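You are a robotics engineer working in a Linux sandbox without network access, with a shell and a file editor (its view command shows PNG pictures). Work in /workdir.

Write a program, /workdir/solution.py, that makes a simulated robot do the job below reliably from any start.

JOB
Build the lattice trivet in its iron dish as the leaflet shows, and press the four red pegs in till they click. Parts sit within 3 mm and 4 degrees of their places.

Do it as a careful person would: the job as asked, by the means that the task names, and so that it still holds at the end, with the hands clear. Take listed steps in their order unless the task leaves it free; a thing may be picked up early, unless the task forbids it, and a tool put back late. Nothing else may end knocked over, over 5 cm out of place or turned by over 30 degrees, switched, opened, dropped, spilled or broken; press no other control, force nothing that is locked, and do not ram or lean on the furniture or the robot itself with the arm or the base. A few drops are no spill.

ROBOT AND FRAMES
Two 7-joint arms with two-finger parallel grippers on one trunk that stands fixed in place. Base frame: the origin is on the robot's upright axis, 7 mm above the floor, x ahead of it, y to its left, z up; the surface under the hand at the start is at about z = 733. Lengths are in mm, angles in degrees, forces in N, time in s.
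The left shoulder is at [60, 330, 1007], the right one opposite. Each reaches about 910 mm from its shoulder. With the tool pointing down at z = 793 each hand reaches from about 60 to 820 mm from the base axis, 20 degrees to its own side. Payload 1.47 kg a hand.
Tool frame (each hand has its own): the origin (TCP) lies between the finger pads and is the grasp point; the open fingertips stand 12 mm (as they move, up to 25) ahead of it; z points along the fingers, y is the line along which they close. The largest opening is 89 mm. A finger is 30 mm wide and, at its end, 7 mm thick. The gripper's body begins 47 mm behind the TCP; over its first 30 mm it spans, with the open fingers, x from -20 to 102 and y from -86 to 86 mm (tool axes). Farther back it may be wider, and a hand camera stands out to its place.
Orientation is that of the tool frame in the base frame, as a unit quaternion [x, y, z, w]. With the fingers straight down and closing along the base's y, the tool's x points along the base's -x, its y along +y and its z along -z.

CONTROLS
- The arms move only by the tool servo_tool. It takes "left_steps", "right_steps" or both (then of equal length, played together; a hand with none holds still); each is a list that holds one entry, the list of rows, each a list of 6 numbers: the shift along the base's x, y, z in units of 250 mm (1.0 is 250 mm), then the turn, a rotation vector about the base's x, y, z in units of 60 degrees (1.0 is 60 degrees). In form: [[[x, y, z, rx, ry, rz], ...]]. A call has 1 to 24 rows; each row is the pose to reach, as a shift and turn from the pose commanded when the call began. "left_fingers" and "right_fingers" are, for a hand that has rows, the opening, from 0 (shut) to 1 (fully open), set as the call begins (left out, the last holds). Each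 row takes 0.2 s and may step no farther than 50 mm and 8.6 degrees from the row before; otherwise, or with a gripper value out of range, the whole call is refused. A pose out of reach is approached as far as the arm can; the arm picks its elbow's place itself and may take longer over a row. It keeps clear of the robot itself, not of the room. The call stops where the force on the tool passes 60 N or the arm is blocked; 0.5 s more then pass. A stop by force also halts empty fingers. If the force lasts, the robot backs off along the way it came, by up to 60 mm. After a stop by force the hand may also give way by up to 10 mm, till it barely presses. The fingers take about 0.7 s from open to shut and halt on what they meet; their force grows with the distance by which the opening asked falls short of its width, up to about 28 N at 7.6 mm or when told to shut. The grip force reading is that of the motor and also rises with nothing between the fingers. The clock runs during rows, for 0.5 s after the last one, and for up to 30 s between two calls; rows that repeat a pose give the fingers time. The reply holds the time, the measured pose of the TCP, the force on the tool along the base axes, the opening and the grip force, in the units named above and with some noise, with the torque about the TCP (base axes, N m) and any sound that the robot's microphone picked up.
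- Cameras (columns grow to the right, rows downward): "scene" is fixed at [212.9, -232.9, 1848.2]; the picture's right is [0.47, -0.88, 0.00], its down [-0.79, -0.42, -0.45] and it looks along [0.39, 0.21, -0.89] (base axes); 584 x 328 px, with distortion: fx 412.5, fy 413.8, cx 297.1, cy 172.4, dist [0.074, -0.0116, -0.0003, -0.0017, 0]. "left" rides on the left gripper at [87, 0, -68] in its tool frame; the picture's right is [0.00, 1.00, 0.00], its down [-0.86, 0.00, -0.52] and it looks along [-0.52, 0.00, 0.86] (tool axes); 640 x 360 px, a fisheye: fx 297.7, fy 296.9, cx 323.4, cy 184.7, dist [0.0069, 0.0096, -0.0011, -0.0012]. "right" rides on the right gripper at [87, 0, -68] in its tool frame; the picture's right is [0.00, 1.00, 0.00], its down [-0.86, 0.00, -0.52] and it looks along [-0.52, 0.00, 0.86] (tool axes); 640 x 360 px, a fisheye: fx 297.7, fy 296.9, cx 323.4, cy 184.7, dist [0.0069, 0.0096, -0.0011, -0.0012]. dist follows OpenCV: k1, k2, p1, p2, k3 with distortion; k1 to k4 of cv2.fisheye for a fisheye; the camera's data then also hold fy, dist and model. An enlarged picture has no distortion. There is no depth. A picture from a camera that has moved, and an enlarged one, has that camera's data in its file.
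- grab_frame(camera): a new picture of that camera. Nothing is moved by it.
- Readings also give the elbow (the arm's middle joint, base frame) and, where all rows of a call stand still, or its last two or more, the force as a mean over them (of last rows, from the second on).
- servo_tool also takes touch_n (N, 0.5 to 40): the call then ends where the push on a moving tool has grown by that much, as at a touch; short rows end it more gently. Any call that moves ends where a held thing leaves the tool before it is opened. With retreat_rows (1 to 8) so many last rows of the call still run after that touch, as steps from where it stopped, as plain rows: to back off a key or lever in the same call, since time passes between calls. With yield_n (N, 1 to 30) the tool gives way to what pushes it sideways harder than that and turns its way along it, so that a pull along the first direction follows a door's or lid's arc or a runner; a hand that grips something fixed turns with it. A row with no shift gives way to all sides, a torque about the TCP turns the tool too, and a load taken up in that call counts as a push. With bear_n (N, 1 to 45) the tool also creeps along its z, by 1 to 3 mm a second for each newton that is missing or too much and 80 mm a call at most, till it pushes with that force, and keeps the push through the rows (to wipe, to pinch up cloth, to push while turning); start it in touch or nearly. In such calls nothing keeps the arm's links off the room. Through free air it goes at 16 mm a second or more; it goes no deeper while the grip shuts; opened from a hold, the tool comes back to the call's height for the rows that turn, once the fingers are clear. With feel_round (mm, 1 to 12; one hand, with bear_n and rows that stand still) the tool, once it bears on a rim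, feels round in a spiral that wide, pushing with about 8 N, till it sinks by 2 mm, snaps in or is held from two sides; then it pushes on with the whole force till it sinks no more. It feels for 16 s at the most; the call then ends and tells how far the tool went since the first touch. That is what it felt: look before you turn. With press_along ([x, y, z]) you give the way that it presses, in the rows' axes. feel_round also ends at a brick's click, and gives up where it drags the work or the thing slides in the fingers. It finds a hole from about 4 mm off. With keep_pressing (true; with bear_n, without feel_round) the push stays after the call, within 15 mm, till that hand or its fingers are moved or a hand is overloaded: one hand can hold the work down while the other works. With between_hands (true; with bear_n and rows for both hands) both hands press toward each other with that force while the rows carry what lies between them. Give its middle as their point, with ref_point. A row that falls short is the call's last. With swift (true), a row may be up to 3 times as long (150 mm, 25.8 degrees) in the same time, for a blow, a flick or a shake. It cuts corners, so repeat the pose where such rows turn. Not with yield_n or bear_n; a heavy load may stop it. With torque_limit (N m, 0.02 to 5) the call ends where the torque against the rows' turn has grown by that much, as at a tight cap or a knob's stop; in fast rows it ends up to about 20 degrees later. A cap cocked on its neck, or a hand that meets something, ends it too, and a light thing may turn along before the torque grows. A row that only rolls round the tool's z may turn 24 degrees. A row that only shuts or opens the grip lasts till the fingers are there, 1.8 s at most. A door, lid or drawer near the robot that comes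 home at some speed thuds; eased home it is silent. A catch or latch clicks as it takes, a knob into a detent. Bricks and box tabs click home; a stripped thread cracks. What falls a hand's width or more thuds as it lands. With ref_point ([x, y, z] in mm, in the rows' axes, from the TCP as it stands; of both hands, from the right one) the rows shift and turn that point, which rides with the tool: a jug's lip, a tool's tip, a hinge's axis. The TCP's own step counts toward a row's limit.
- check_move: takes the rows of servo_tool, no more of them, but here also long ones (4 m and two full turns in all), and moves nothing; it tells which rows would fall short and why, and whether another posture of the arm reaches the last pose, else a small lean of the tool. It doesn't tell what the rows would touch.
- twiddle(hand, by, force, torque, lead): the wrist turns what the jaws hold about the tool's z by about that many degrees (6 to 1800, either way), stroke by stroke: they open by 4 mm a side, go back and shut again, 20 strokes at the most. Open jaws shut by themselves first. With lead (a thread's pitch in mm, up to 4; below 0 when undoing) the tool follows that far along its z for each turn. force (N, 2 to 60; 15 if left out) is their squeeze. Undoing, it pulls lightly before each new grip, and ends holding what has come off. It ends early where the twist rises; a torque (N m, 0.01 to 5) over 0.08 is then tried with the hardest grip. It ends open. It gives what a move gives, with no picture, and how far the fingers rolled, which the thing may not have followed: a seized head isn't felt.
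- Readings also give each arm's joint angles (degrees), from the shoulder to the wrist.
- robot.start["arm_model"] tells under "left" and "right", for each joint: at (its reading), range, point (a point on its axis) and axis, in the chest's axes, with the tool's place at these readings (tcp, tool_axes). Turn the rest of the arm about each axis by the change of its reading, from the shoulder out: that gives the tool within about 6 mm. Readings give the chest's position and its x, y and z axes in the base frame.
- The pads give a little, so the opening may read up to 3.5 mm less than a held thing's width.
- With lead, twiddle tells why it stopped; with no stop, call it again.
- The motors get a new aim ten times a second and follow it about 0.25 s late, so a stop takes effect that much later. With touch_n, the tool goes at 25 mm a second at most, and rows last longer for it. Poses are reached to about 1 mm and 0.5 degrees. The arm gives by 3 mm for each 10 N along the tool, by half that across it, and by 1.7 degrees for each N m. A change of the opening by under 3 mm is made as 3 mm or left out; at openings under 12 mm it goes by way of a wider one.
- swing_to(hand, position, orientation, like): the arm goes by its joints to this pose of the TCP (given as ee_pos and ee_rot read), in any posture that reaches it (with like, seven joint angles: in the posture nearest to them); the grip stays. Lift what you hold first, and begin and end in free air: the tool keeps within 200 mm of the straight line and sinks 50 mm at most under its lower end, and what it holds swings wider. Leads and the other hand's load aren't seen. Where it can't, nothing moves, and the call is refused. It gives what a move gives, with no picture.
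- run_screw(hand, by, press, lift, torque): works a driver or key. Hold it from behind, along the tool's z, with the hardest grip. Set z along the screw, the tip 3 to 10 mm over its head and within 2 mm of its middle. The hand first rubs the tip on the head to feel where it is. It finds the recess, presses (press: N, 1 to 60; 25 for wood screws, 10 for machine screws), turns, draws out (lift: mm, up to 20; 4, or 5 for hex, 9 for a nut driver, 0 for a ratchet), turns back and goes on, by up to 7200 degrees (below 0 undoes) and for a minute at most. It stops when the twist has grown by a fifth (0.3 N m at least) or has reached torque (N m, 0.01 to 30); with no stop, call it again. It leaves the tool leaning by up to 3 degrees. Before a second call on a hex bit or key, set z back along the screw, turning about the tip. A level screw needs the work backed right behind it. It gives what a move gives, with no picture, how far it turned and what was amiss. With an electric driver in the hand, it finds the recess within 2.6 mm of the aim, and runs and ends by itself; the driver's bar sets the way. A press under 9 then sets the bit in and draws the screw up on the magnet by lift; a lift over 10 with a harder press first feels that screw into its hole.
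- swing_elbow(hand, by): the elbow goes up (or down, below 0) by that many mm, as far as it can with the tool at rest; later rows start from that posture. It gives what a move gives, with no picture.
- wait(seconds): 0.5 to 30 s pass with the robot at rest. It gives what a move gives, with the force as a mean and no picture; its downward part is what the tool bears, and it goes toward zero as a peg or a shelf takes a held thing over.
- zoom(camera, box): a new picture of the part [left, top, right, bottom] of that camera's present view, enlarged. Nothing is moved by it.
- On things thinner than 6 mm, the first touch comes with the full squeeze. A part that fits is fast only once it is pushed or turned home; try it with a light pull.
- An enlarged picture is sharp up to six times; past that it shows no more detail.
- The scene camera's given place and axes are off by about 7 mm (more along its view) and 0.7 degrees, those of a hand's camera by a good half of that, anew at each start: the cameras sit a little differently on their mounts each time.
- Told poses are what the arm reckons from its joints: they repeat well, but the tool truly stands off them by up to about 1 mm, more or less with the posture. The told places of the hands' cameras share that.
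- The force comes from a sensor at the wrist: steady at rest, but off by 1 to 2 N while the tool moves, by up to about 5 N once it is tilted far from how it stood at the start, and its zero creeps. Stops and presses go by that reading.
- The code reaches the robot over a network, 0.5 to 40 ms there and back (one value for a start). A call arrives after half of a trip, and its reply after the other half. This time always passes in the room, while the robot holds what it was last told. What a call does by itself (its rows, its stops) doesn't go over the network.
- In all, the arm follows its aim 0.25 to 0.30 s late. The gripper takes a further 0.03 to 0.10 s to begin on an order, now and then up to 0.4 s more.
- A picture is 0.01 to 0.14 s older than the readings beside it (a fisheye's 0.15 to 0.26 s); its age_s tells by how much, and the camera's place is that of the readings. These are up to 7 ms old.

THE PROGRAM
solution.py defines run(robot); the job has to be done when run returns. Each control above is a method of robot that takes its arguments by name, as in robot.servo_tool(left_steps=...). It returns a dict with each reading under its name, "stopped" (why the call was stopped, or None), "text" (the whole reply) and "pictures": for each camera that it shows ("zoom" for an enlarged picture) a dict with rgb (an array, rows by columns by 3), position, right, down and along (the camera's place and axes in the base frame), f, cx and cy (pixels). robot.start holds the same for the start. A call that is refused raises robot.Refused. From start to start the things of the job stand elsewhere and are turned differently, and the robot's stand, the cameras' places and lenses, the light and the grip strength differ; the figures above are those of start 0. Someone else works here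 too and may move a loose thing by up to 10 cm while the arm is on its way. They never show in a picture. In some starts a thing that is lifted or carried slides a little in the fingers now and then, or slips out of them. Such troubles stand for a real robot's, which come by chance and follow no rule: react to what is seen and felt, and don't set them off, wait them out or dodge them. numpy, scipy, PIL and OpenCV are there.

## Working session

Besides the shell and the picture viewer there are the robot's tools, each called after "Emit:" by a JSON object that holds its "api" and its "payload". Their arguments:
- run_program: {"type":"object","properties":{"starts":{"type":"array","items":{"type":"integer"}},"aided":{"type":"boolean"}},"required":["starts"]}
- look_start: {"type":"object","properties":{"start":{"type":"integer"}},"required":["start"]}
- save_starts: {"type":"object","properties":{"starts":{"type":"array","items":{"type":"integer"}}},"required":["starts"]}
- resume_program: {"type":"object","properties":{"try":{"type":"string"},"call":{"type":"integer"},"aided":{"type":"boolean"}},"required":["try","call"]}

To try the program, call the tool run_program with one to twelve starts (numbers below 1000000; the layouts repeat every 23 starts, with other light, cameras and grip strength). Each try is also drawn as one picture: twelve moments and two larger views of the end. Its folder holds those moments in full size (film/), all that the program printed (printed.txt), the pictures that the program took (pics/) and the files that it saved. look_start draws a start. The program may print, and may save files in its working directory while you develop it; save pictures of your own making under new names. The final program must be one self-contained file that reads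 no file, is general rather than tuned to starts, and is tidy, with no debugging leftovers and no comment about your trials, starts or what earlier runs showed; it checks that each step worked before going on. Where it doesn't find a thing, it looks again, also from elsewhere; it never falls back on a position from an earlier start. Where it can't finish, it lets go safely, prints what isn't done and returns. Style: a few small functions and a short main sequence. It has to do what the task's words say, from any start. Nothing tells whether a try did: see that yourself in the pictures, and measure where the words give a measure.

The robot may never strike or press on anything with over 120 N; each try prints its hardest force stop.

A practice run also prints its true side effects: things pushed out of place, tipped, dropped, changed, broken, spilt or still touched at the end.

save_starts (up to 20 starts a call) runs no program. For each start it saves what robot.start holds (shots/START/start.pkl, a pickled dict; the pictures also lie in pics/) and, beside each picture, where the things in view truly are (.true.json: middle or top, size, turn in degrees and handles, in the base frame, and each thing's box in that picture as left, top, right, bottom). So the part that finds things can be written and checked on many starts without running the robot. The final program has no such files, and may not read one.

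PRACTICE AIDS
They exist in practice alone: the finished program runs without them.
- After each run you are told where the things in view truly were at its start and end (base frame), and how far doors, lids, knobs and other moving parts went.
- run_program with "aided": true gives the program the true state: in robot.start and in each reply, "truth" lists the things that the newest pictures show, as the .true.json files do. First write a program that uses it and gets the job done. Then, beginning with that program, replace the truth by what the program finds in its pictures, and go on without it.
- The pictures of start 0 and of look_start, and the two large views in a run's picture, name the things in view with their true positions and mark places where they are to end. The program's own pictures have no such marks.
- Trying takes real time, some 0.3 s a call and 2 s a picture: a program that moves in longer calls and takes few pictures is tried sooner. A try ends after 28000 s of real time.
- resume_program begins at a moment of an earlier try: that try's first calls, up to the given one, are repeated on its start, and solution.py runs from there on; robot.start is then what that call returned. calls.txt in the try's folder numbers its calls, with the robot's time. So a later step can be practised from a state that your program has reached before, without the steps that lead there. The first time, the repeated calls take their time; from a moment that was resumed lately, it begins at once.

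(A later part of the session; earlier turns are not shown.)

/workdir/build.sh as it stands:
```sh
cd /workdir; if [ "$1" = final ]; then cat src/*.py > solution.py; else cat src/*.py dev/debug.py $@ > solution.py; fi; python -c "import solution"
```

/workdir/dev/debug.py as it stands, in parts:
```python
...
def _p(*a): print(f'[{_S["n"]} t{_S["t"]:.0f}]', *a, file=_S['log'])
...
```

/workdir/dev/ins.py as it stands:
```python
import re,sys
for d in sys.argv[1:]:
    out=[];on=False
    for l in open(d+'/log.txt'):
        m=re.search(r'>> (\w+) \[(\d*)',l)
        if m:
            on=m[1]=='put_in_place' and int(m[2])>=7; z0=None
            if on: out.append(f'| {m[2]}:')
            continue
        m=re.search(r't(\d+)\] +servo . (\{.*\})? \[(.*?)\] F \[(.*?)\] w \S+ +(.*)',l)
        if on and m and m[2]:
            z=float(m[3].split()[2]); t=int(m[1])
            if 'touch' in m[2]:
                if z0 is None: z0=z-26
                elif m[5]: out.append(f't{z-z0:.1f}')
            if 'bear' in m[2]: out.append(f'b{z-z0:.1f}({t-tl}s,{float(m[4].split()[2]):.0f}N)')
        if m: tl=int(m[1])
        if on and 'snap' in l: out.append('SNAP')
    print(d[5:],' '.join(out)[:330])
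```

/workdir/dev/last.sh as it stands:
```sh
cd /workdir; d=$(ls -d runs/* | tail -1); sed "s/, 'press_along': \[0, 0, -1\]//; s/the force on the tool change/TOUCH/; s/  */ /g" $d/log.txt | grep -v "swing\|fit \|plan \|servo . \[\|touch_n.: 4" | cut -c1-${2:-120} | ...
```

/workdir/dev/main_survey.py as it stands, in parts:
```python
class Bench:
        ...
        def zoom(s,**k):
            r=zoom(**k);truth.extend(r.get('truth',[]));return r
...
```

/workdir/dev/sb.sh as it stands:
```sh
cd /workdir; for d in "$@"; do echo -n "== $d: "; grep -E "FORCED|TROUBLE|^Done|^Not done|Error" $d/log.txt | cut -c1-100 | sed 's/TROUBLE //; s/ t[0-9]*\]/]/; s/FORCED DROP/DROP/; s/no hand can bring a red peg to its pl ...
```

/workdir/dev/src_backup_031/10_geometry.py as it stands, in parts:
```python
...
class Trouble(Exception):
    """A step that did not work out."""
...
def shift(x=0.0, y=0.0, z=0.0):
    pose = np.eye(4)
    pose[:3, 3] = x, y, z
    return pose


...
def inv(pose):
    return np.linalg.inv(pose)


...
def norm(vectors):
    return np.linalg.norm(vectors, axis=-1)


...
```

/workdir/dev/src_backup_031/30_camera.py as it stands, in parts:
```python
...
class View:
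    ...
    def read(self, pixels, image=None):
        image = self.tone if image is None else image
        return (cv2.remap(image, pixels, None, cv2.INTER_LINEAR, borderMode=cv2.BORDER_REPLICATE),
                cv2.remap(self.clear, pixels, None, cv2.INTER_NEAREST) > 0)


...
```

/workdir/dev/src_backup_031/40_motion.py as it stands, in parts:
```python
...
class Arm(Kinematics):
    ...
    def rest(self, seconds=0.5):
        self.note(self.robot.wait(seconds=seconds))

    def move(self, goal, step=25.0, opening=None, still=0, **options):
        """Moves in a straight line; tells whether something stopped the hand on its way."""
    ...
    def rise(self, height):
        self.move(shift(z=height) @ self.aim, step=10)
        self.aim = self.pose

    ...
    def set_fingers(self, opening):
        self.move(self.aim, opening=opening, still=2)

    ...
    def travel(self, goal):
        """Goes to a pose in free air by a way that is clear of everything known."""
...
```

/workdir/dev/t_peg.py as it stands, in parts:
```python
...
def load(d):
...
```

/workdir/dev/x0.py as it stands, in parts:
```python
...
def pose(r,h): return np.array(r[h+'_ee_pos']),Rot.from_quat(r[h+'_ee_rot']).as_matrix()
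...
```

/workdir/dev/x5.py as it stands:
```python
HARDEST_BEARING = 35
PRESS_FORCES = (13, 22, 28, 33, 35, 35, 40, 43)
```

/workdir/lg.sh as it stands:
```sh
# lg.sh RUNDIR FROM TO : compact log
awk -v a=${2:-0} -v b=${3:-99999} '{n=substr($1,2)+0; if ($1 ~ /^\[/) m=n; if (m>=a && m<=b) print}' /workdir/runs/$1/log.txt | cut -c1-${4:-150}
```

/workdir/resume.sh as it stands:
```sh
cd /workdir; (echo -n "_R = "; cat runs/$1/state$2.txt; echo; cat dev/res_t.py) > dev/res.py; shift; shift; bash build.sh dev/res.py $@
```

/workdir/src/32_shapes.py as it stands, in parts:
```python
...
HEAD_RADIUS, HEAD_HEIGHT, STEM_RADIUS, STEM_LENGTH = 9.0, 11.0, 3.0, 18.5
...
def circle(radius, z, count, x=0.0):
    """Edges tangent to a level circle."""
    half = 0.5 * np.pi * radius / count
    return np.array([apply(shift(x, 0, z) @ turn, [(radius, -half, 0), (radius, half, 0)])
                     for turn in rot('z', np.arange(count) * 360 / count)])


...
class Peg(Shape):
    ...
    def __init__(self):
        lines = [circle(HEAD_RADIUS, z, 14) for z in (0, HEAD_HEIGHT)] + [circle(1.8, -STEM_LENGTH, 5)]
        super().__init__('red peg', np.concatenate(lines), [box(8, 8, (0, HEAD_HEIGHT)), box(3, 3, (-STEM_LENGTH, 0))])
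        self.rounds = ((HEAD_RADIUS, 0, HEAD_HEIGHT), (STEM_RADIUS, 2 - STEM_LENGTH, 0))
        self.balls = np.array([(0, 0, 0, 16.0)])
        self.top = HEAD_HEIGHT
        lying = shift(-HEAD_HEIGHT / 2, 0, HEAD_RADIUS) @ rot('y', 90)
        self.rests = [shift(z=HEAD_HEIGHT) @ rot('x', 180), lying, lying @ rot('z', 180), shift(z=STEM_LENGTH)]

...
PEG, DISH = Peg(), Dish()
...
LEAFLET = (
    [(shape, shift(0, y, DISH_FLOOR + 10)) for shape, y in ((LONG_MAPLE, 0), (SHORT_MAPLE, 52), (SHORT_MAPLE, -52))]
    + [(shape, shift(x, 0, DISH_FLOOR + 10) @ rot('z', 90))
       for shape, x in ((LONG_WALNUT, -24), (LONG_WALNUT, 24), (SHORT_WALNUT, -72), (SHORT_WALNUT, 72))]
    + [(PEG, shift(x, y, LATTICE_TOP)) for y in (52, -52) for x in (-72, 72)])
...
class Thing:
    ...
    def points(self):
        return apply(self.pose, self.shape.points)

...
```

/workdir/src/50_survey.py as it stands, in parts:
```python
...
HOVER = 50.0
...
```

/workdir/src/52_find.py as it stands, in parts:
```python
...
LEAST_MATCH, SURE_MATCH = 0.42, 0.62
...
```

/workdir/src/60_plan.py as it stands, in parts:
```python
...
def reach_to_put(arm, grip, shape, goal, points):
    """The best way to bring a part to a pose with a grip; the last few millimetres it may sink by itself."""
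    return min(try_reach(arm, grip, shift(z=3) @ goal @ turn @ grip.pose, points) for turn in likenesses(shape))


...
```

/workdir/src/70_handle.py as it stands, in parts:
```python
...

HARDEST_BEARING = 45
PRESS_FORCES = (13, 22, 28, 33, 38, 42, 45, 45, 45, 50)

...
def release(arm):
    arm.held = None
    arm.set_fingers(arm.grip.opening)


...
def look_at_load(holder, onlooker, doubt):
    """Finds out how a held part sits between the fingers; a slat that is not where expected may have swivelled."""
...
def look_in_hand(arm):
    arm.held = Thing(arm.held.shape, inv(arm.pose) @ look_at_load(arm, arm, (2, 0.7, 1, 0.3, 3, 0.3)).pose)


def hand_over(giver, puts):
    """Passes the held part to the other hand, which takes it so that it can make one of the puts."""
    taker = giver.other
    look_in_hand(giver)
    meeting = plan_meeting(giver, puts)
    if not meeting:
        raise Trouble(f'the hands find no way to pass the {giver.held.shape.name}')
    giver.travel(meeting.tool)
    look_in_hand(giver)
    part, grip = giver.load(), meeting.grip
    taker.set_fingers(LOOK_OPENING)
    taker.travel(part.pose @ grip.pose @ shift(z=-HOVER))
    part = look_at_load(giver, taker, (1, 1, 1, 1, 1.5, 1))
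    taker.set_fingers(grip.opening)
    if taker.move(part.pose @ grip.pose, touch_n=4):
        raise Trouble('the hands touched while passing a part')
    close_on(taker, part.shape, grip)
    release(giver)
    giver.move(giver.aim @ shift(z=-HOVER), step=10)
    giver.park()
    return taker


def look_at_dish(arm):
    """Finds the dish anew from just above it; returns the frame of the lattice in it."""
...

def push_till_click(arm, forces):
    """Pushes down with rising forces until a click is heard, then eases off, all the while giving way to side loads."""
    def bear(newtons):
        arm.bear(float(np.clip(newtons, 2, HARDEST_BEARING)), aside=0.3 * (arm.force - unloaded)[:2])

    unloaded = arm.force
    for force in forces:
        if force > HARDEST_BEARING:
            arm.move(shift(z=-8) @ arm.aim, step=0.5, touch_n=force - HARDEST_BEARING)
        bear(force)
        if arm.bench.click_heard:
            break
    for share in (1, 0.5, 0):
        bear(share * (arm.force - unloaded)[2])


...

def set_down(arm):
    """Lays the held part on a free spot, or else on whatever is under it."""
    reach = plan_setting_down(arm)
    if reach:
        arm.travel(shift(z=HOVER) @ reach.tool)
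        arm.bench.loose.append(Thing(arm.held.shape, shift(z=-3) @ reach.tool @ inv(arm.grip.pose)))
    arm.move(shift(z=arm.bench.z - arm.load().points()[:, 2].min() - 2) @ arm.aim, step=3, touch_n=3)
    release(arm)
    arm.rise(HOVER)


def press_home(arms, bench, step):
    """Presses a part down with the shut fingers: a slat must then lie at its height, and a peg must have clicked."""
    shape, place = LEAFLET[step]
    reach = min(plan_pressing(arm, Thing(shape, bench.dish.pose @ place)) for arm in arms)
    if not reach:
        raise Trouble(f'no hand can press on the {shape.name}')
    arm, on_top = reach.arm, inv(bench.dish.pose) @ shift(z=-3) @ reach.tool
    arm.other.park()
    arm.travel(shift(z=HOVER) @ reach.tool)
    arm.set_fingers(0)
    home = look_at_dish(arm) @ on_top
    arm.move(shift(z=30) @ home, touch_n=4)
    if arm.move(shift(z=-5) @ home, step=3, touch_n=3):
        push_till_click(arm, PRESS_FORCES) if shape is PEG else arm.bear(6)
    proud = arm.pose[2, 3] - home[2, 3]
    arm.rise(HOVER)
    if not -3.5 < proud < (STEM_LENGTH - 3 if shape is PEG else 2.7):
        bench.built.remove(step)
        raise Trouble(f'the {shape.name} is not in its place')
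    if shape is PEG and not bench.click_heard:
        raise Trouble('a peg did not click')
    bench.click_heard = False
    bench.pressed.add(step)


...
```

```bash
cd /workdir && python - <<'E'
def sub(p, old, new):
    p='src/'+p; s=open(p).read(); assert s.count(old)==1,(p,old,s.count(old)); open(p,'w').write(s.replace(old,new))
sub('32_shapes.py',"""        lines = [circle(HEAD_RADIUS, z, 14) for z in (0, HEAD_HEIGHT)] + [circle(1.8, -STEM_LENGTH, 5)]
""","""        bevel = HEAD_HEIGHT - 1
        lines = [circle(HEAD_RADIUS, z, 14) for z in (0, bevel)] + [circle(1.8, -STEM_LENGTH, 5)]
""")
sub('32_shapes.py',"self.rounds = ((HEAD_RADIUS, 0, HEAD_HEIGHT),","self.rounds = ((HEAD_RADIUS, 0, bevel),")
E
cat > dev/x6.py <<'E'
def _tp(arm, tag):
    T = arm.robot.zoom(camera=arm.name, box=[140, 0, 500, 360])['truth']
    _p('TRUE', tag, [(o['name'][:7], o['centre'], o.get('tilt')) for o in sorted((o for o in T if o['name'].endswith(('red peg', 'short walnut slat'))), key=lambda o: norm(arm.pose[:3, 3] - o['centre']))[:3]])
def free_hands(arms): raise SystemError('stop')
def put_in_place(arm, step):
    bench, (shape, place) = arm.bench, LEAFLET[step]
    reach = reach_to_put(arm, arm.grip, shape, bench.dish.pose @ place, bench.points())
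    place = inv(bench.dish.pose) @ shift(z=-3) @ reach.tool @ inv(arm.grip.pose)
    arm.travel(shift(z=HOVER) @ reach.tool)
    for trial in range(2):
        look_in_hand(arm)
        seat = look_at_dish(arm) @ place @ inv(arm.held.pose)
        _p('SEAT', trial, seat[:3, 3], seat[:3, 2])
        arm.move(shift(z=26) @ seat, touch_n=4)
        arm.move(shift(z=-4) @ seat, step=2, touch_n=4)
        _tp(arm, 'touch')
        for f in (6, 13, 17, 22, 28) if trial == 0 else (6,):
            arm.bear(f, yield_n=1)
        _tp(arm, 'pushed')
        arm.bear(2, yield_n=1)
        if trial == 1:
            arm.set_fingers(22); _tp(arm, 'loose'); arm.rest(2); _tp(arm, 'loose'); arm.set_fingers(0)
            for f in (6, 13, 17, 22, 28, 33, 38, 42, 45, 20, 2): arm.bear(f, yield_n=1)
            _tp(arm, 'end')
            release(arm)
        arm.rise(seat[2, 3] + HOVER - arm.aim[2, 3])
        _tp(arm, 'risen')
    raise SystemError('stop')
E
bash resume.sh 030_start53 712 dev/x6.py
```

```text
(no output)
```

Emit:
{"api": "resume_program", "payload": {"try": "030_start53", "call": 712, "aided": true}}

```text
start 53: the program ran to its end; ended at 1408 s after 76 calls; force stops 0; side effects: tv lower0 is still touched; picture: runs/034_start53/film.png
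truly, at the start (base frame, mm): short maple slat middle [461.0, 195.0, 747.0], turned -105.0 degrees; long maple slat middle [624.0, 177.0, 747.0], turned -92.0 degrees; short maple slat middle [545.0, 322.0, 747.0], turned 173.0 degrees; short walnut slat middle [434.0, -390.0, 747.0], turned 77.0 degrees; long walnut slat middle [531.0, -420.0, 747.0], turned -72.0 degrees; long walnut slat middle [715.0, -447.0, 747.0], turned 119.0 degrees; short walnut slat middle [399.0, -211.0, 747.0], turned 29.0 degrees; red peg middle [737.0, 178.0, 751.0], turned -163.0 degrees; red peg middle [530.0, 64.0, 751.0], turned -121.0 degrees; red peg middle [374.0, 1.0, 751.0], turned -11.0 degrees; red peg middle [518.0, 166.0, 751.0], turned -153.0 degrees; setting wheel middle [528.0, 410.0, 742.0], turned -92.0 degrees; mill crank middle [594.0, 425.0, 753.0], turned -92.0 degrees; thumb nut middle [527.0, 467.0, 743.0], turned -92.0 degrees; peg block middle [693.0, 175.0, 748.0], turned -92.0 degrees; bean hopper middle [706.0, 405.0, 768.0], turned -92.0 degrees
truly, at the end (base frame, mm): short maple slat middle [676.0, -114.0, 754.0], turned -92.0 degrees; long maple slat middle [625.0, -113.0, 754.0], turned -92.0 degrees; short maple slat middle [573.0, -111.0, 754.0], turned 89.0 degrees; short walnut slat middle [627.0, -41.0, 754.0], turned 178.0 degrees; long walnut slat middle [624.0, -137.0, 754.0], turned 178.0 degrees; long walnut slat middle [625.0, -89.0, 754.0], turned -2.0 degrees; short walnut slat middle [623.0, -185.0, 754.0], turned -2.0 degrees; red peg middle [655.0, -72.0, 758.0], turned -96.0 degrees; red peg middle [575.0, -40.0, 761.0], turned 29.0 degrees; red peg middle [675.0, -187.0, 761.0], turned -81.0 degrees; red peg middle [571.0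, -183.0, 761.0], turned 60.0 degrees; trivet dish middle [625.0, -113.0, 745.0], turned -92.0 degrees; leaflet middle [867.0, -105.0, 869.0], turned -89.0 degrees; peg block middle [693.0, 175.0, 748.0], turned -92.0 degrees; thumb nut middle [527.0, 467.0, 743.0], turned -92.0 degrees; thumb nut middle [529.0, 523.0, 743.0], turned -92.0 degrees
^^
  File "solution.py", line 1674, in put_in_place
    raise SystemError('stop')
SystemError: stop

[75 t1408] END judge 38.1 mm 1.0 deg pegs z [-2.2  0.8  0.8  0.8]
```

```bash
cd /workdir && d=$(ls -d runs/* | tail -1); bash lg.sh ${d#runs/} 30 100 190 | sed "s/, 'press_along': \[0, 0, -1\]//; s/the force on the tool change/T/; s/     servo//; s/, 'yield_n': 1//" | grep -v "^  "
```

```text
[31 t1347]   fit 5 look_at_load red peg 1 m=0.79 [-0.4  0.4 -0.   0.  -1.3  0. ] err [ 0.5 -1.1  0.8 -1.8]
[33 t1348]   fit 6 look_at_dish dish 11 m=0.64 [ 0.  -0.8 -0.2  0.1 -0.1 -0.1] err [ 0.2 -1.2  0.5  0.3]
[33 t1348]   fit 7 look_at_dish long maple slat 10 m=0.72 [ 0.1 -0.  -0.  -0.  -0.  -0. ] err [ 0.2 -1.1 -0.1  0.3]
[33 t1348] SEAT 0 [679.33 -44.02 790.29] [ 0.02  0.01 -1.  ]
[34 t1350] r {'touch_n': 4} [679.7 -44.  816.9] F [ 0.8 -0.1 -0.2] w 17.6  
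[35 t1353] r {'touch_n': 4} [680.1 -43.7 804.3] F [1.  0.  0.8] w 17.6  T
[36 t1353] TRUE touch [('red peg', [680.0, -43.0, 774.0], 1), ('short w', [628.0, -41.0, 754.0], 0), ('red peg', [575.0, -39.0, 761.0], 0)]
[37 t1355] r {'bear_n': 6} [680.2 -43.5 803.8] F [0.4 0.1 4.9] w 17.6  
[38 t1357] r {'bear_n': 13} [679.3 -43.6 802.1] F [-1.  -1.1 13. ] w 17.6  
[39 t1360] r {'bear_n': 17} [679.  -44.1 796.7] F [-0.1 -0.2 16.2] w 17.6  
[40 t1362] r {'bear_n': 22} [678.7 -44.1 796.3] F [ 0.8 -0.6 21.4] w 17.6  
[41 t1364] r {'bear_n': 28} [678.6 -44.1 795.5] F [ 0.1 -0.6 28. ] w 17.6  
[42 t1364] TRUE pushed [('red peg', [679.0, -43.0, 766.0], 2), ('short w', [627.0, -41.0, 754.0], 0), ('red peg', [575.0, -39.0, 761.0], 0)]
[43 t1367] r {'bear_n': 2} [677.1 -45.  795.7] F [1.4 0.7 3.2] w 17.6  
[44 t1369] r  [676.  -45.4 838.4] F [ 0.9 -0.2 -0.5] w 17.6  
[45 t1369] TRUE risen [('red peg', [677.0, -44.0, 808.0], 8), ('short w', [627.0, -41.0, 754.0], 0), ('red peg', [575.0, -39.0, 761.0], 0)]
[47 t1370]   fit 8 look_at_load red peg 1 m=0.80 [ 0.1  0.2 -0.1  0.   4.5 -0. ] err [ 0.6 -1.2 -0.3 -1.8]
[49 t1371]   fit 9 look_at_dish dish 11 m=0.62 [-0.2 -0.1  0.3  0.  -0.1  0.1] err [-0.  -1.3  0.3  0.4]
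[49 t1371]   fit 10 look_at_dish long maple slat 10 m=0.69 [ 0.  0. -0. -0. -0.  0.] err [-0.1 -1.3 -0.2 -0.6]
[49 t1371] SEAT 1 [680.56 -42.75 790.79] [-0.05 -0.03 -1.  ]
[50 t1373] r {'touch_n': 4} [680.3 -43.3 816.4] F [ 0.5  0.  -0.3] w 17.6  
[51 t1375] r {'touch_n': 4} [680.8 -43.1 806.8] F [ 0.7 -0.4 -0.4] w 17.6  T
[52 t1375] TRUE touch [('red peg', [679.0, -43.0, 777.0], 3), ('short w', [627.0, -41.0, 754.0], 0), ('red peg', [575.0, -39.0, 761.0], 0)]
[53 t1377] r {'bear_n': 6} [679.9 -43.  803.3] F [-0.2 -0.7  6. ] w 17.6  
[54 t1377] TRUE pushed [('red peg', [678.0, -43.0, 774.0], 3), ('short w', [627.0, -41.0, 754.0], 0), ('red peg', [575.0, -39.0, 761.0], 0)]
[55 t1380] r {'bear_n': 2} [679.7 -43.5 803.7] F [ 0.5 -0.4  2.4] w 17.6  
[56 t1381] r {'right_fingers': 22} [679.1 -43.6 803. ] F [ 1.  -0.2 -0.4] w 22.4  
[57 t1381] TRUE loose [('red peg', [673.0, -46.0, 772.0], 35), ('short w', [627.0, -41.0, 754.0], 0), ('red peg', [575.0, -39.0, 761.0], 0)]
[59 t1383] TRUE loose [('red peg', [673.0, -46.0, 772.0], 35), ('short w', [627.0, -41.0, 754.0], 0), ('red peg', [575.0, -39.0, 761.0], 0)]
[60 t1385] r {'right_fingers': 0} [679.2 -43.5 803.1] F [ 1.  -0.3 -0.4] w 17.3  
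[61 t1387] r {'bear_n': 6} [679.5 -43.3 803.1] F [1.5 0.4 5.9] w 17.3  
[62 t1390] r {'bear_n': 13} [679.8 -43.2 803. ] F [ 0.7 -0.3 12.7] w 17.3  
[63 t1392] r {'bear_n': 17} [679.8 -43.4 802.8] F [ 0.2 -0.1 16.9] w 17.3  
[64 t1394] r {'bear_n': 22} [679.1 -44.1 801.5] F [ 0.1 -1.  21.3] w 17.3  
[65 t1397] r {'bear_n': 28} [678.9 -45.  800.5] F [-0.5 -1.5 28. ] w 17.3  
[66 t1399] r {'bear_n': 33} [676.3 -46.6 795.2] F [-0.3 -1.1 29.6] w 17.6  
[67 t1402] r {'bear_n': 38} [677.1 -46.9 794.7] F [ 4.2 -0.1 36.9] w 17.6  
[68 t1402] r {'bear_n': 42} [677.1 -47.1 794.6] F [ 4.5  1.1 38.1] w 17.6  
[69 t1403] r {'bear_n': 45} [677.1 -47.2 794.6] F [ 3.8  0.9 40.8] w 17.6  
[70 t1404] r {'bear_n': 20} [676.9 -47.4 794.5] F [ 7.9  2.7 33.5] w 17.6  
[71 t1405] r {'bear_n': 2} [676.5 -47.6 794.3] F [ 9.2  3.1 28.2] w 17.6  
[72 t1405] TRUE end [('red peg', [670.0, -48.0, 770.0], 63), ('short w', [627.0, -41.0, 754.0], 1), ('red peg', [575.0, -40.0, 761.0], 1)]
[73 t1406] r {'right_fingers': 29} [676.4 -47.6 794.4] F [ 0.3 -0.4 -0.3] w 28.8  
[74 t1408] r  [671.1 -50.  791.6] F [6.3 2.4 6.2] w 29.1  
[75 t1408] TRUE risen [('red peg', [655.0, -72.0, 758.0], 180), ('short w', [627.0, -41.0, 754.0], 0), ('red peg', [575.0, -40.0, 761.0], 0)]
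Traceback (most recent call last):
SystemError: stop
[75 t1408] errors [[0.0, 0.0, 0.0, 0.0], [-0.8, -1.0, 0.0, 0.0], [-0.2, -0.0, 0.0, -1.0], [0.0, -0.8, 0.0, 0.0], [0.0, -0.2, 0.0, 0.0], [-0.0, -0.5, 0.0, 0.0], [0.0, 0.5, 0.0, 0.0], [30.0, -
[75 t1408] END judge 38.1 mm 1.0 deg pegs z [-2.2  0.8  0.8  0.8]
[75 t1408] END cpu 14
```

```bash
cd /workdir && python - <<'E'
import pickle,glob,re
for d in ('030_start53','032_start53','033_start53'):
  for f in sorted(glob.glob(f'runs/{d}/survey*.pkl')):
    T=pickle.load(open(f,'rb'))['truth']; o=[]
    for t in T:
        if t['name'].endswith('red peg') and abs(t['centre'][0]-575)<5 and abs(t['centre'][1]+39)<5:
            k=(t['centre'][2],t['foot_top_z'][0],t.get('tilt'))
            if not o or o[-1]!=k: o.append(k)
    print(f,o)
E
grep -h "END judge" runs/019_*/log.txt runs/025_*/log.txt runs/030_*/log.txt | cut -c1-100; grep -h nojudge runs/030_*/log.txt
```

```text
runs/030_start53/survey2.pkl []
runs/030_start53/survey3.pkl []
runs/030_start53/survey4.pkl []
runs/030_start53/survey5.pkl [(813.0, 798.0, 1), (766.0, 751.0, 3), (761.0, 746.0, 1), (761.0, 746.0, 0)]
runs/032_start53/survey1.pkl [(761.0, 746.0, 0), (762.0, 747.0, 0)]
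runs/032_start53/survey2.pkl [(762.0, 747.0, 0)]
runs/032_start53/survey3.pkl [(762.0, 747.0, 0)]
runs/032_start53/survey4.pkl [(762.0, 747.0, 0)]
runs/033_start53/survey1.pkl [(761.0, 746.0, 0), (763.0, 747.0, 2), (763.0, 748.0, 1), (763.0, 748.0, 0), (763.0, 748.0, 2), (763.0, 748.0, 1), (763.0, 748.0, 0)]
runs/033_start53/survey2.pkl [(763.0, 748.0, 0)]
runs/033_start53/survey3.pkl [(763.0, 748.0, 0)]
runs/033_start53/survey4.pkl [(763.0, 748.0, 0)]
[624 t1121] END judge 1.2 mm 0.0 deg pegs z [0.8 0.8 0.8 0.8]
[1143 t1979] END judge 103.8 mm 1.0 deg pegs z [0.8 0.8 0.8 0.8]
[572 t1042] nojudge list index out of range
[476 t852] nojudge list index out of range
[574 t1062] nojudge list index out of range
[774 t1430] nojudge list index out of range
[498 t927] nojudge list index out of range
[483 t884] nojudge list index out of range
```

```bash
cd /workdir && python - <<'E'
p='src/70_handle.py'; s=open(p).read()
old=s[s.index('def push_till_click'):s.index('def set_down')]
new='''def push_in(arm, low_enough=-np.inf):
    """Pushes ever harder till a click is heard or the tool is low enough, then eases off; gives way to side loads."""
    def bear(newtons):
        arm.bear(float(np.clip(newtons, 2, HARDEST_BEARING)), aside=0.3 * (arm.force - unloaded)[:2])

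    unloaded = arm.force
    for force in PRESS_FORCES:
        if force > HARDEST_BEARING:
            arm.move(shift(z=-8) @ arm.aim, step=0.5, touch_n=force - HARDEST_BEARING)
        bear(force)
        if arm.bench.click_heard or arm.pose[2, 3] < low_enough:
            break
    for share in (1, 0.5, 0):
        bear(share * (arm.force - unloaded)[2])


def settle_slat(arm, z):
    """Lets a slat that has touched down find its notches; tells whether the tool got near to height z."""
    if arm.pose[2, 3] > z + 1.5:
        arm.bear(4, feel_round=3)
    return arm.pose[2, 3] < z + 3.5


def settle_peg(arm, z):
    """If a peg has touched down in its hole, pushes it up to the catch; tells whether it stands there upright."""
    for force in (6, 2):
        arm.bear(force)
    if arm.pose[2, 3] > z + STEM_LENGTH - 2.5:
        return False
    push_in(arm, z + STEM_LENGTH / 2)
    peg = look_at_load(arm, arm, IN_HAND)
    if peg.match < LEAST_MATCH or peg.pose[2, 2] < 0.97:
        raise Trouble('a peg tipped over between the fingers')
    return arm.pose[2, 3] < z + STEM_LENGTH / 2


def lower_into(arm, place):
    """Lowers the held part until it sits; where it lands on an edge, looks again and tries a little to each side."""
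    settle = settle_peg if arm.held.shape is PEG else settle_slat
    for nudge in ((0, 0), (0, 0), (2.5, 0), (-2.5, 0), (0, 2.5), (0, -2.5)):
        look_in_hand(arm)
        seat = look_at_dish(arm) @ place @ inv(arm.held.pose)
        seat = shift(*(seat[:2, :2] @ nudge)) @ seat
        arm.move(shift(z=26) @ seat, touch_n=4)
        arm.move(shift(z=-4) @ seat, step=2, touch_n=4)
        if settle(arm, seat[2, 3]):
            return
        arm.rise(seat[2, 3] + HOVER - arm.aim[2, 3])
    raise Trouble(f'the {arm.held.shape.name} does not go into its place')


def put_in_place(arm, step):
    """Carries the held part to the dish and lets it go in its place."""
    bench, (shape, place) = arm.bench, LEAFLET[step]
    reach = reach_to_put(arm, arm.grip, shape, bench.dish.pose @ place, bench.points())
    if not reach:
        raise Trouble(f'the place of the {shape.name} is out of reach')
    arm.travel(shift(z=HOVER) @ reach.tool)
    lower_into(arm, inv(bench.dish.pose) @ shift(z=-3) @ reach.tool @ inv(arm.grip.pose))
    release(arm)
    arm.rise(HOVER)
    bench.built.add(step)


'''
s=s.replace(old,new)
s=s.replace("push_till_click(arm, PRESS_FORCES) if shape is PEG else arm.bear(6)","push_in(arm) if shape is PEG else arm.bear(6)")
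s=s.replace("look_at_load(arm, arm, (2, 0.7, 1, 0.3, 3, 0.3))","look_at_load(arm, arm, IN_HAND)")
s=s.replace("look_at_load(giver, taker, (1, 1, 1, 1, 1.5, 1))","look_at_load(giver, taker, IN_OTHER_HAND)")
s=s.replace("HARDEST_BEARING = 45\n","IN_HAND = (2, 0.7, 1.4, 0.3, 3, 0.3)\nIN_OTHER_HAND = (1, 1, 1, 1, 1.5, 1)\nHARDEST_BEARING = 45\n")
open(p,'w').write(s)
E
grep -n "push_till" src/*; bash resume.sh 030_start53 712 dev/x5.py
```

```text
(no output)
```

Emit:
{"api": "resume_program", "payload": {"try": "030_start53", "call": 712, "aided": true}}

```text
start 53: the program ran to its end; ended at 1411 s after 66 calls; force stops 1, the hardest at 74 N; side effects: none; picture: runs/035_start53/film.png
truly, at the start (base frame, mm): short maple slat middle [461.0, 195.0, 747.0], turned -105.0 degrees; long maple slat middle [624.0, 177.0, 747.0], turned -92.0 degrees; short maple slat middle [545.0, 322.0, 747.0], turned 173.0 degrees; short walnut slat middle [434.0, -390.0, 747.0], turned 77.0 degrees; long walnut slat middle [531.0, -420.0, 747.0], turned -72.0 degrees; long walnut slat middle [715.0, -447.0, 747.0], turned 119.0 degrees; short walnut slat middle [399.0, -211.0, 747.0], turned 29.0 degrees; red peg middle [737.0, 178.0, 751.0], turned -163.0 degrees; red peg middle [530.0, 64.0, 751.0], turned -121.0 degrees; red peg middle [374.0, 1.0, 751.0], turned -11.0 degrees; red peg middle [518.0, 166.0, 751.0], turned -153.0 degrees; setting wheel middle [528.0, 410.0, 742.0], turned -92.0 degrees; mill crank middle [594.0, 425.0, 753.0], turned -92.0 degrees; thumb nut middle [527.0, 467.0, 743.0], turned -92.0 degrees; peg block middle [693.0, 175.0, 748.0], turned -92.0 degrees; bean hopper middle [706.0, 405.0, 768.0], turned -92.0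 degrees
truly, at the end (base frame, mm): short maple slat middle [677.0, -114.0, 754.0], turned -92.0 degrees; long maple slat middle [625.0, -113.0, 754.0], turned -92.0 degrees; short maple slat middle [573.0, -111.0, 754.0], turned 88.0 degrees; short walnut slat middle [627.0, -41.0, 754.0], turned 178.0 degrees; long walnut slat middle [624.0, -137.0, 754.0], turned 178.0 degrees; long walnut slat middle [626.0, -89.0, 754.0], turned -2.0 degrees; short walnut slat middle [623.0, -185.0, 754.0], turned -2.0 degrees; red peg middle [679.0, -43.0, 761.0], turned -61.0 degrees; red peg middle [575.0, -39.0, 761.0], turned 29.0 degrees; red peg middle [675.0, -187.0, 761.0], turned -81.0 degrees; red peg middle [571.0, -183.0, 761.0], turned 60.0 degrees; thumb nut middle [527.0, 467.0, 743.0], turned -92.0 degrees; thumb nut middle [529.0, 523.0, 743.0], turned -92.0 degrees; thumb nut middle [531.0, 579.0, 743.0], turned -92.0 degrees; setting wheel middle [528.0, 410.0, 742.0], turned -92.0 degrees; burr spindle middle [597.0, 536.0, 802.0], turned -92.0 degrees
Done: the lattice is built and all four pegs have clicked.
```

```bash
cd /workdir && d=$(ls -d runs/* | tail -1); bash lg.sh ${d#runs/} 30 80 150 | sed "s/, 'press_along': \[0, 0, -1\]//; s/the force on the tool change/T/; s/     servo//; s/, 'yield_n': 1//" | grep -v "^  "
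```

```text
[31 t1349]   fit 5 look_at_load red peg 1 m=0.81 [-0.4  0.2  0.4  0.  -1.2  0. ] err [ 0.4 -0.7  0.  -1.8]
[33 t1350]   fit 6 look_at_dish dish 11 m=0.62 [-0.1 -0.9 -0.4  0.1 -0.1 -0.1] err [ 0.1 -1.3  0.3  0.3]
[33 t1350]   fit 7 look_at_dish long maple slat 10 m=0.69 [ 0.1 -0.  -0.  -0.  -0.  -0. ] err [ 0.1 -1.2 -0.2  0.3]
[34 t1352] r {'touch_n': 4} [679.  -44.3 816.4] F [ 0.7  0.3 -0.1] w 17.6  
[35 t1355] r {'touch_n': 4} [679.9 -43.7 804.5] F [ 0.7 -0.1  1. ] w 17.6  T
[36 t1357] r {'bear_n': 6} [680.2 -43.5 803.5] F [-0.5 -0.7  5.9] w 17.6  
[37 t1359] r {'bear_n': 2} [679.6 -43.7 804.2] F [ 1.  -0.2  2.3] w 17.6  
[38 t1362] r {'bear_n': 13.0} [679.7 -43.7 802.4] F [-3.  -2.5 12.5] w 17.6  
[39 t1364] r {'bear_n': 22.0} [680.3 -43.3 796.2] F [-5.5 -3.1 21.6] w 17.6  
[40 t1366] r {'bear_n': 19.3} [679.9 -43.5 796.2] F [-0.9 -1.  20.1] w 17.6  
[41 t1369] r {'bear_n': 8.9} [679.6 -43.4 796.1] F [5.3 2.1 8.6] w 17.6  
[42 t1371] r {'bear_n': 2.0} [679.5 -43.4 796.2] F [5.8 1.9 3.5] w 17.6  
[44 t1372]   fit 8 look_at_load red peg 1 m=0.64 [-0.1  0.2 -0.4  0.  -1.6  0. ] err [ 0.9 -0.8  0.5 -1.8]
[45 t1374] r {'right_fingers': 29} [679.4 -43.4 796.2] F [ 0.8 -0.3 -0.1] w 29.1  
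[46 t1376] r  [676.1 -45.1 842.2] F [ 0.7 -0.1 -0.7] w 29.1  
[46 t1376] >> press_home [10]
[47 t1377]     swing r  [678.8 -44.  851.4] F [ 1.  -0.2  0. ] w 29.1 [25 50 -1 62  0 68 -4] 
[48 t1379] r {'right_fingers': 0} [679.  -44.1 851.7] F [ 0.6 -0.3  0. ] w 0.0  
[50 t1380]   fit 9 look_at_dish dish 12 m=0.62 [-0.1  0.2  0.3  0.1  0.  -0.1] err [-0.  -1.1  0.4  0.2]
[50 t1380]   fit 10 look_at_dish long maple slat 11 m=0.64 [ 0. -0. -0.  0. -0. -0.] err [-0.  -1.1 -0.2  0.2]
[51 t1382] r {'touch_n': 4} [678.9 -44.3 828.5] F [ 0.8 -0.1 -0.6] w 0.0  
[52 t1384] r {'touch_n': 3} [679.3 -43.7 806.2] F [ 0.9 -0.2  0.3] w 0.0  T
[53 t1387] r {'bear_n': 13.0} [681.1 -42.6 806.3] F [-2.1 -1.1 13. ] w 0.0  
[54 t1389] r {'bear_n': 22.0} [681.3 -42.1 806.2] F [-3.7 -1.6 20.9] w 0.0  
[55 t1392] r {'bear_n': 28.0} [681.1 -41.7 805.9] F [-6.6 -2.7 28.1] w 0.0  
[56 t1394] r {'bear_n': 33.0} [681.  -41.9 805.6] F [-4.7 -2.1 32.2] w 0.0  
[57 t1396] r {'bear_n': 35.0} [680.6 -42.  805.5] F [-3.3 -2.1 34.7] w 0.0  
[58 t1397] r {'bear_n': 35.0} [678.7 -44.2 800.6] F [ 0.1 -0.3  0.3] w 0.0  the force on the tool passed
[58 t1397] SOUND ['heard: snap']
[59 t1400] r {'bear_n': 2.0} [679.  -44.1 800.6] F [ 0.2 -0.2  2.3] w 0.0  
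[60 t1402] r {'bear_n': 2.0} [678.4 -44.3 800.6] F [1.  0.1 1. ] w 0.0  
[61 t1404] r {'bear_n': 2.0} [678.4 -44.3 800.6] F [ 0.3 -0.3  2.4] w 0.0  
[62 t1406] r  [678.1 -44.2 849.7] F [ 0.5 -0.2 -0.2] w 0.0  
[62 t1406] >> free_hands []
[65 t1411]     swing r  [ 380.  -379.6  966.1] F [ 0.6 -0.2 -0.4] w 0.0 [ -8 -29  -1 144   0  64  -8] 
Done: the lattice is built and all four pegs have clicked.
[65 t1411] nojudge list index out of range
[65 t1411] END cpu 14
```

```bash
cd /workdir && python - <<'E'
p='src/70_handle.py'; s=open(p).read()
old=s[s.index('def push_in'):s.index('def settle_slat')]
new='''def push_in(arm, low_enough=-np.inf):
    """Pushes ever harder till a click is heard or the tool is low enough, then eases off.

    The arm bends sideways in step with the push, so its aim is set off against that lest the dish be dragged along.
    """
    def bear(newtons, before):
        set_off = (arm.aim - start)[:2, 3]
        aside = (set_off + 0.25 * (arm.force - unloaded)[:2]) * newtons / before - set_off
        arm.bear(float(np.clip(newtons, 2, HARDEST_BEARING)), aside)

    start, unloaded = arm.aim, arm.force
    for before, force in zip(PRESS_FORCES[:1] + PRESS_FORCES, PRESS_FORCES):
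        if force > HARDEST_BEARING:
            arm.move(shift(z=-8) @ arm.aim, step=0.5, touch_n=force - HARDEST_BEARING)
        bear(force, before)
        if arm.bench.click_heard or arm.pose[2, 3] < low_enough:
            break
    push = max((arm.force - unloaded)[2], 4)
    for before, force in ((push, push), (push, push / 2), (push / 2, 2)):
        bear(force, before)


'''
open(p,'w').write(s.replace(old,new))
E
cat > dev/x5.py <<'E'
HARDEST_BEARING = 30
PRESS_FORCES = (13, 22, 28, 30, 35, 40, 43)
_lad = look_at_dish
def look_at_dish(arm):
    b = {7: (2.5, 0), 8: (-1.8, 1.8), 9: (0, -3), 10: (1.3, 1.0)}[len(arm.bench.built)] if arm.held else (0, 0)
    return shift(*b) @ _lad(arm)
E
grep -A1 ">> fetch" runs/030_start53/log.txt | grep fetch | tr '\n' ' '; bash resume.sh 030_start53 438 dev/x5.py
```

```text
[73 t135] >> fetch [0] [100 t208] >> fetch [1] [127 t249] >> fetch [2] [210 t357] >> fetch [2] [237 t426] >> fetch [3] [264 t471] >> fetch [4] [291 t532] >> fetch [5] [318 t576] >> fetch [6] [394 t676] >> fetch [6] [438 t772] >> fetch [7] [498 t906] >> fetch [8] [559 t1045] >> fetch [9] [618 t1158] >> fetch [10] [712 t1295] >> fetch [10] 
```

Emit:
{"api": "resume_program", "payload": {"try": "030_start53", "call": 438, "aided": true}}

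```text
start 53: the program ran to its end; ended at 2069 s after 732 calls; force stops 1, the hardest at 64 N; side effects: none; picture: runs/036_start53/film.png
truly, at the start (base frame, mm): short maple slat middle [461.0, 195.0, 747.0], turned -105.0 degrees; long maple slat middle [624.0, 177.0, 747.0], turned -92.0 degrees; short maple slat middle [545.0, 322.0, 747.0], turned 173.0 degrees; short walnut slat middle [434.0, -390.0, 747.0], turned 77.0 degrees; long walnut slat middle [531.0, -420.0, 747.0], turned -72.0 degrees; long walnut slat middle [715.0, -447.0, 747.0], turned 119.0 degrees; short walnut slat middle [399.0, -211.0, 747.0], turned 29.0 degrees; red peg middle [737.0, 178.0, 751.0], turned -163.0 degrees; red peg middle [530.0, 64.0, 751.0], turned -121.0 degrees; red peg middle [374.0, 1.0, 751.0], turned -11.0 degrees; red peg middle [518.0, 166.0, 751.0], turned -153.0 degrees; setting wheel middle [528.0, 410.0, 742.0], turned -92.0 degrees; mill crank middle [594.0, 425.0, 753.0], turned -92.0 degrees; thumb nut middle [527.0, 467.0, 743.0], turned -92.0 degrees; peg block middle [693.0, 175.0, 748.0], turned -92.0 degrees; bean hopper middle [706.0, 405.0, 768.0], turned -92.0 degrees
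truly, at the end (base frame, mm): short maple slat middle [678.0, -114.0, 754.0], turned -91.0 degrees; long maple slat middle [626.0, -113.0, 754.0], turned -91.0 degrees; short maple slat middle [574.0, -112.0, 754.0], turned 89.0 degrees; short walnut slat middle [627.0, -41.0, 754.0], turned 178.0 degrees; long walnut slat middle [625.0, -137.0, 754.0], turned 179.0 degrees; long walnut slat middle [626.0, -89.0, 754.0], turned -1.0 degrees; short walnut slat middle [624.0, -185.0, 754.0], turned -1.0 degrees; red peg middle [737.0, 178.0, 751.0], turned -163.0 degrees; red peg middle [575.0, -40.0, 761.0], turned 83.0 degrees; red peg middle [677.0, -185.0, 766.0], turned 75.0 degrees; red peg middle [572.0, -184.0, 761.0], turned 61.0 degrees; thumb nut middle [527.0, 467.0, 743.0], turned -92.0 degrees; thumb nut middle [529.0, 523.0, 743.0], turned -92.0 degrees; thumb nut middle [531.0, 579.0, 743.0], turned -92.0 degrees; setting wheel middle [528.0, 410.0, 742.0], turned -92.0 degrees; burr spindle middle [597.0, 536.0, 802.0], turned -92.0 degrees
Not done: red peg, red peg.
```

```bash
cd /workdir && d=$(ls -d runs/* | tail -1); bash dev/sb.sh $d; sed -i 's/\[:330\]/[:900]/' dev/ins.py; python dev/ins.py $d; awk '/>> press_home/{p=1} />> fetch|>> free/{p=0} p' $d/log.txt | grep -E "bear|touch|SOUND|dish dish" | cut -c1-150 | sed "s/, 'press_along': \[0, 0, -1\]//; s/the force on the tool change/T/; s/     servo//" | head -40
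```

```text
== runs/036_start53: [183] a peg did not click|[380] a peg did not click|[467] a peg did not click|[554] a peg did not click|[641] a peg did not click|[728] a peg did not click|Not done: red peg, red peg.|
036_start53 | 7: t21.3 b21.3(3s,6N) b21.3(2s,1N) t21.3 b21.4(2s,6N) b21.4(3s,1N) t21.6 b21.5(3s,6N) b21.6(2s,3N) t17.5 b16.4(2s,5N) b16.7(3s,2N) b15.1(2s,12N) b9.8(2s,22N) b9.7(3s,19N) b9.6(2s,10N) b9.7(3s,1N) | 8: t19.3 b19.2(2s,6N) b19.3(2s,2N) t19.4 b18.6(2s,4N) b18.5(2s,2N) t19.3 b19.3(2s,6N) b19.2(3s,2N) t18.1 b14.3(2s,6N) b14.5(3s,1N) b7.6(2s,13N) b7.6(3s,13N) b7.6(2s,5N) b7.6(2s,2N) | 9: t20.5 b20.5(2s,7N) b20.5(2s,2N) t20.5 b20.5(3s,6N) b20.7(2s,2N) t19.3 b19.2(3s,6N) b19.1(2s,2N) t20.5 b20.4(2s,6N) b20.4(2s,3N) t20.6 b20.6(2s,6N) b20.6(2s,2N) t16.7 b15.4(3s,5N) b15.7(2s,1N) b14.1(2s,13N) b8.6(3s,22N) b8.5(2s,19N) b8.5(2s,10N) b8.5(3s,2N)
[78 t904]   fit 18 look_at_dish dish 9 m=0.60 [ 0.1  0.7 -0.1  0.1  0.2 -0.1] err [-0.  -2.  -0.   0.1]
[79 t906] r {'touch_n': 4} [ 570.6 -185.   828.8] F [ 0.6 -0.3 -0.2] w 0.0  
[80 t909] r {'touch_n': 3} [ 571.3 -184.7  806.3] F [ 0.4 -0.2  0.1] w 0.0  T
[81 t911] r {'bear_n': 13.0} [ 572.9 -184.3  806.2] F [-3.4 -0.8 14.2] w 0.0  
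[82 t913] r {'bear_n': 22.0} [ 573.5 -183.9  805.9] F [-3.5 -1.2 21.9] w 0.0  
[83 t916] r {'bear_n': 28.0} [ 573.5 -183.7  805.5] F [-2.7 -1.3 27.4] w 0.0  
[84 t918] r {'bear_n': 30.0} [ 573.5 -183.9  805.1] F [-2.8 -1.5 30.4] w 0.0  
[85 t920] r {'touch_n': 5} [ 570.6 -184.9  800.2] F [ 0.3 -0.6 -0.1] w 0.0  the force on the tool passed
[85 t920] SOUND ['heard: snap']
[86 t922] r {'bear_n': 30.0} [ 571.1 -184.6  800.1] F [-15.5  -5.2  30.1] w 0.0  
[87 t925] r {'bear_n': 30.0} [ 570.8 -184.8  800.1] F [-8.8 -2.9 29.5] w 0.0  
[88 t927] r {'bear_n': 15.0} [ 570.9 -184.8  800.2] F [-3.2 -0.9 15.5] w 0.0  
[89 t929] r {'bear_n': 2.0} [ 571.  -184.7  800.2] F [-0.6 -0.7  2. ] w 0.0  
[167 t1063]   fit 37 look_at_dish dish 10 m=0.53 [-1.2  0.7  0.1  0.3 -0.1 -0.2] err [-1.  -1.3  0.2  0.2]
[168 t1065] l {'touch_n': 4} [573.7 -41.  829.2] F [-0.9 -0.1  0.2] w 0.0  
[169 t1068] l {'touch_n': 3} [574.4 -41.  806.2] F [-0.6 -0.1  0.8] w 0.0  T
[170 t1070] l {'bear_n': 13.0} [576.4 -41.8 806.2] F [-2.7  2.5 13.1] w 0.0  
[171 t1073] l {'bear_n': 22.0} [577.  -42.5 805.8] F [-4.2  2.8 21.5] w 0.0  
[172 t1075] l {'bear_n': 28.0} [576.8 -42.4 805.5] F [-4.5  3.5 28. ] w 0.0  
[173 t1077] l {'bear_n': 30.0} [576.9 -42.1 805.3] F [-3.8  2.9 29.7] w 0.0  
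[174 t1079] l {'touch_n': 5} [577.1 -41.8 805.5] F [-2.6  0.7  2. ] w 0.0  T
[175 t1082] l {'bear_n': 30.0} [576.9 -43.1 805.2] F [-13.    7.7  29.1] w 0.0  
[176 t1085] l {'touch_n': 10} [577.  -42.4 805.4] F [-2.5  0.9  2.9] w 0.0  T
[177 t1087] l {'bear_n': 30.0} [576.9 -42.8 805.1] F [-11.3   6.5  29.5] w 0.0  
[178 t1091] l {'touch_n': 13} [577.3 -42.5 805.2] F [-3.8  1.9  3.4] w 0.0  T
[179 t1094] l {'bear_n': 30.0} [577.6 -43.5 804.9] F [-13.4   9.4  30.3] w 0.0  
[180 t1096] l {'bear_n': 29.5} [577.3 -43.  804.9] F [-8.3  6.2 29.6] w 0.0  
[181 t1099] l {'bear_n': 14.75} [577.7 -43.3 804.9] F [-8.3  5.8 14.7] w 0.0  
[182 t1101] l {'bear_n': 2.0} [582.6 -47.4 805.6] F [-2.2  1.4  3.3] w 0.0  
[253 t1217]   fit 39 look_at_dish dish 10 m=0.58 [-0.5 -0.6 -0.7  0.3  0.  -0.2] err [-0.6 -1.3  0.1  0. ]
[254 t1218] l {'touch_n': 4} [574.8 -40.7 828.9] F [-0.6 -0.1 -0.2] w 0.0  
[255 t1221] l {'touch_n': 3} [574.9 -40.6 805.3] F [-1.1  0.3  0.6] w 0.0  T
[256 t1224] l {'bear_n': 13.0} [576.2 -41.6 805.2] F [-5.4  3.7 13.1] w 0.0  
[257 t1226] l {'bear_n': 22.0} [576.1 -41.7 805.1] F [-5.2  3.4 21.5] w 0.0  
[258 t1228] l {'bear_n': 28.0} [576.1 -41.7 804.9] F [-5.8  4.2 27.6] w 0.0  
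[259 t1231] l {'bear_n': 30.0} [575.9 -41.2 804.6] F [-4.7  4.  29.1] w 0.0  
[260 t1233] l {'touch_n': 5} [576.2 -40.9 805.1] F [-2.8  1.8  2.9] w 0.0  T
[261 t1235] l {'bear_n': 30.0} [577.5 -42.8 804.6] F [-9.9  6.3 28.9] w 0.0  
[262 t1238] l {'touch_n': 10} [577.4 -42.5 805.1] F [-4.1  2.6  4.1] w 0.0  T
[263 t1241] l {'bear_n': 30.0} [579.1 -44.3 804.7] F [-11.6   8.4  30. ] w 0.0  
```

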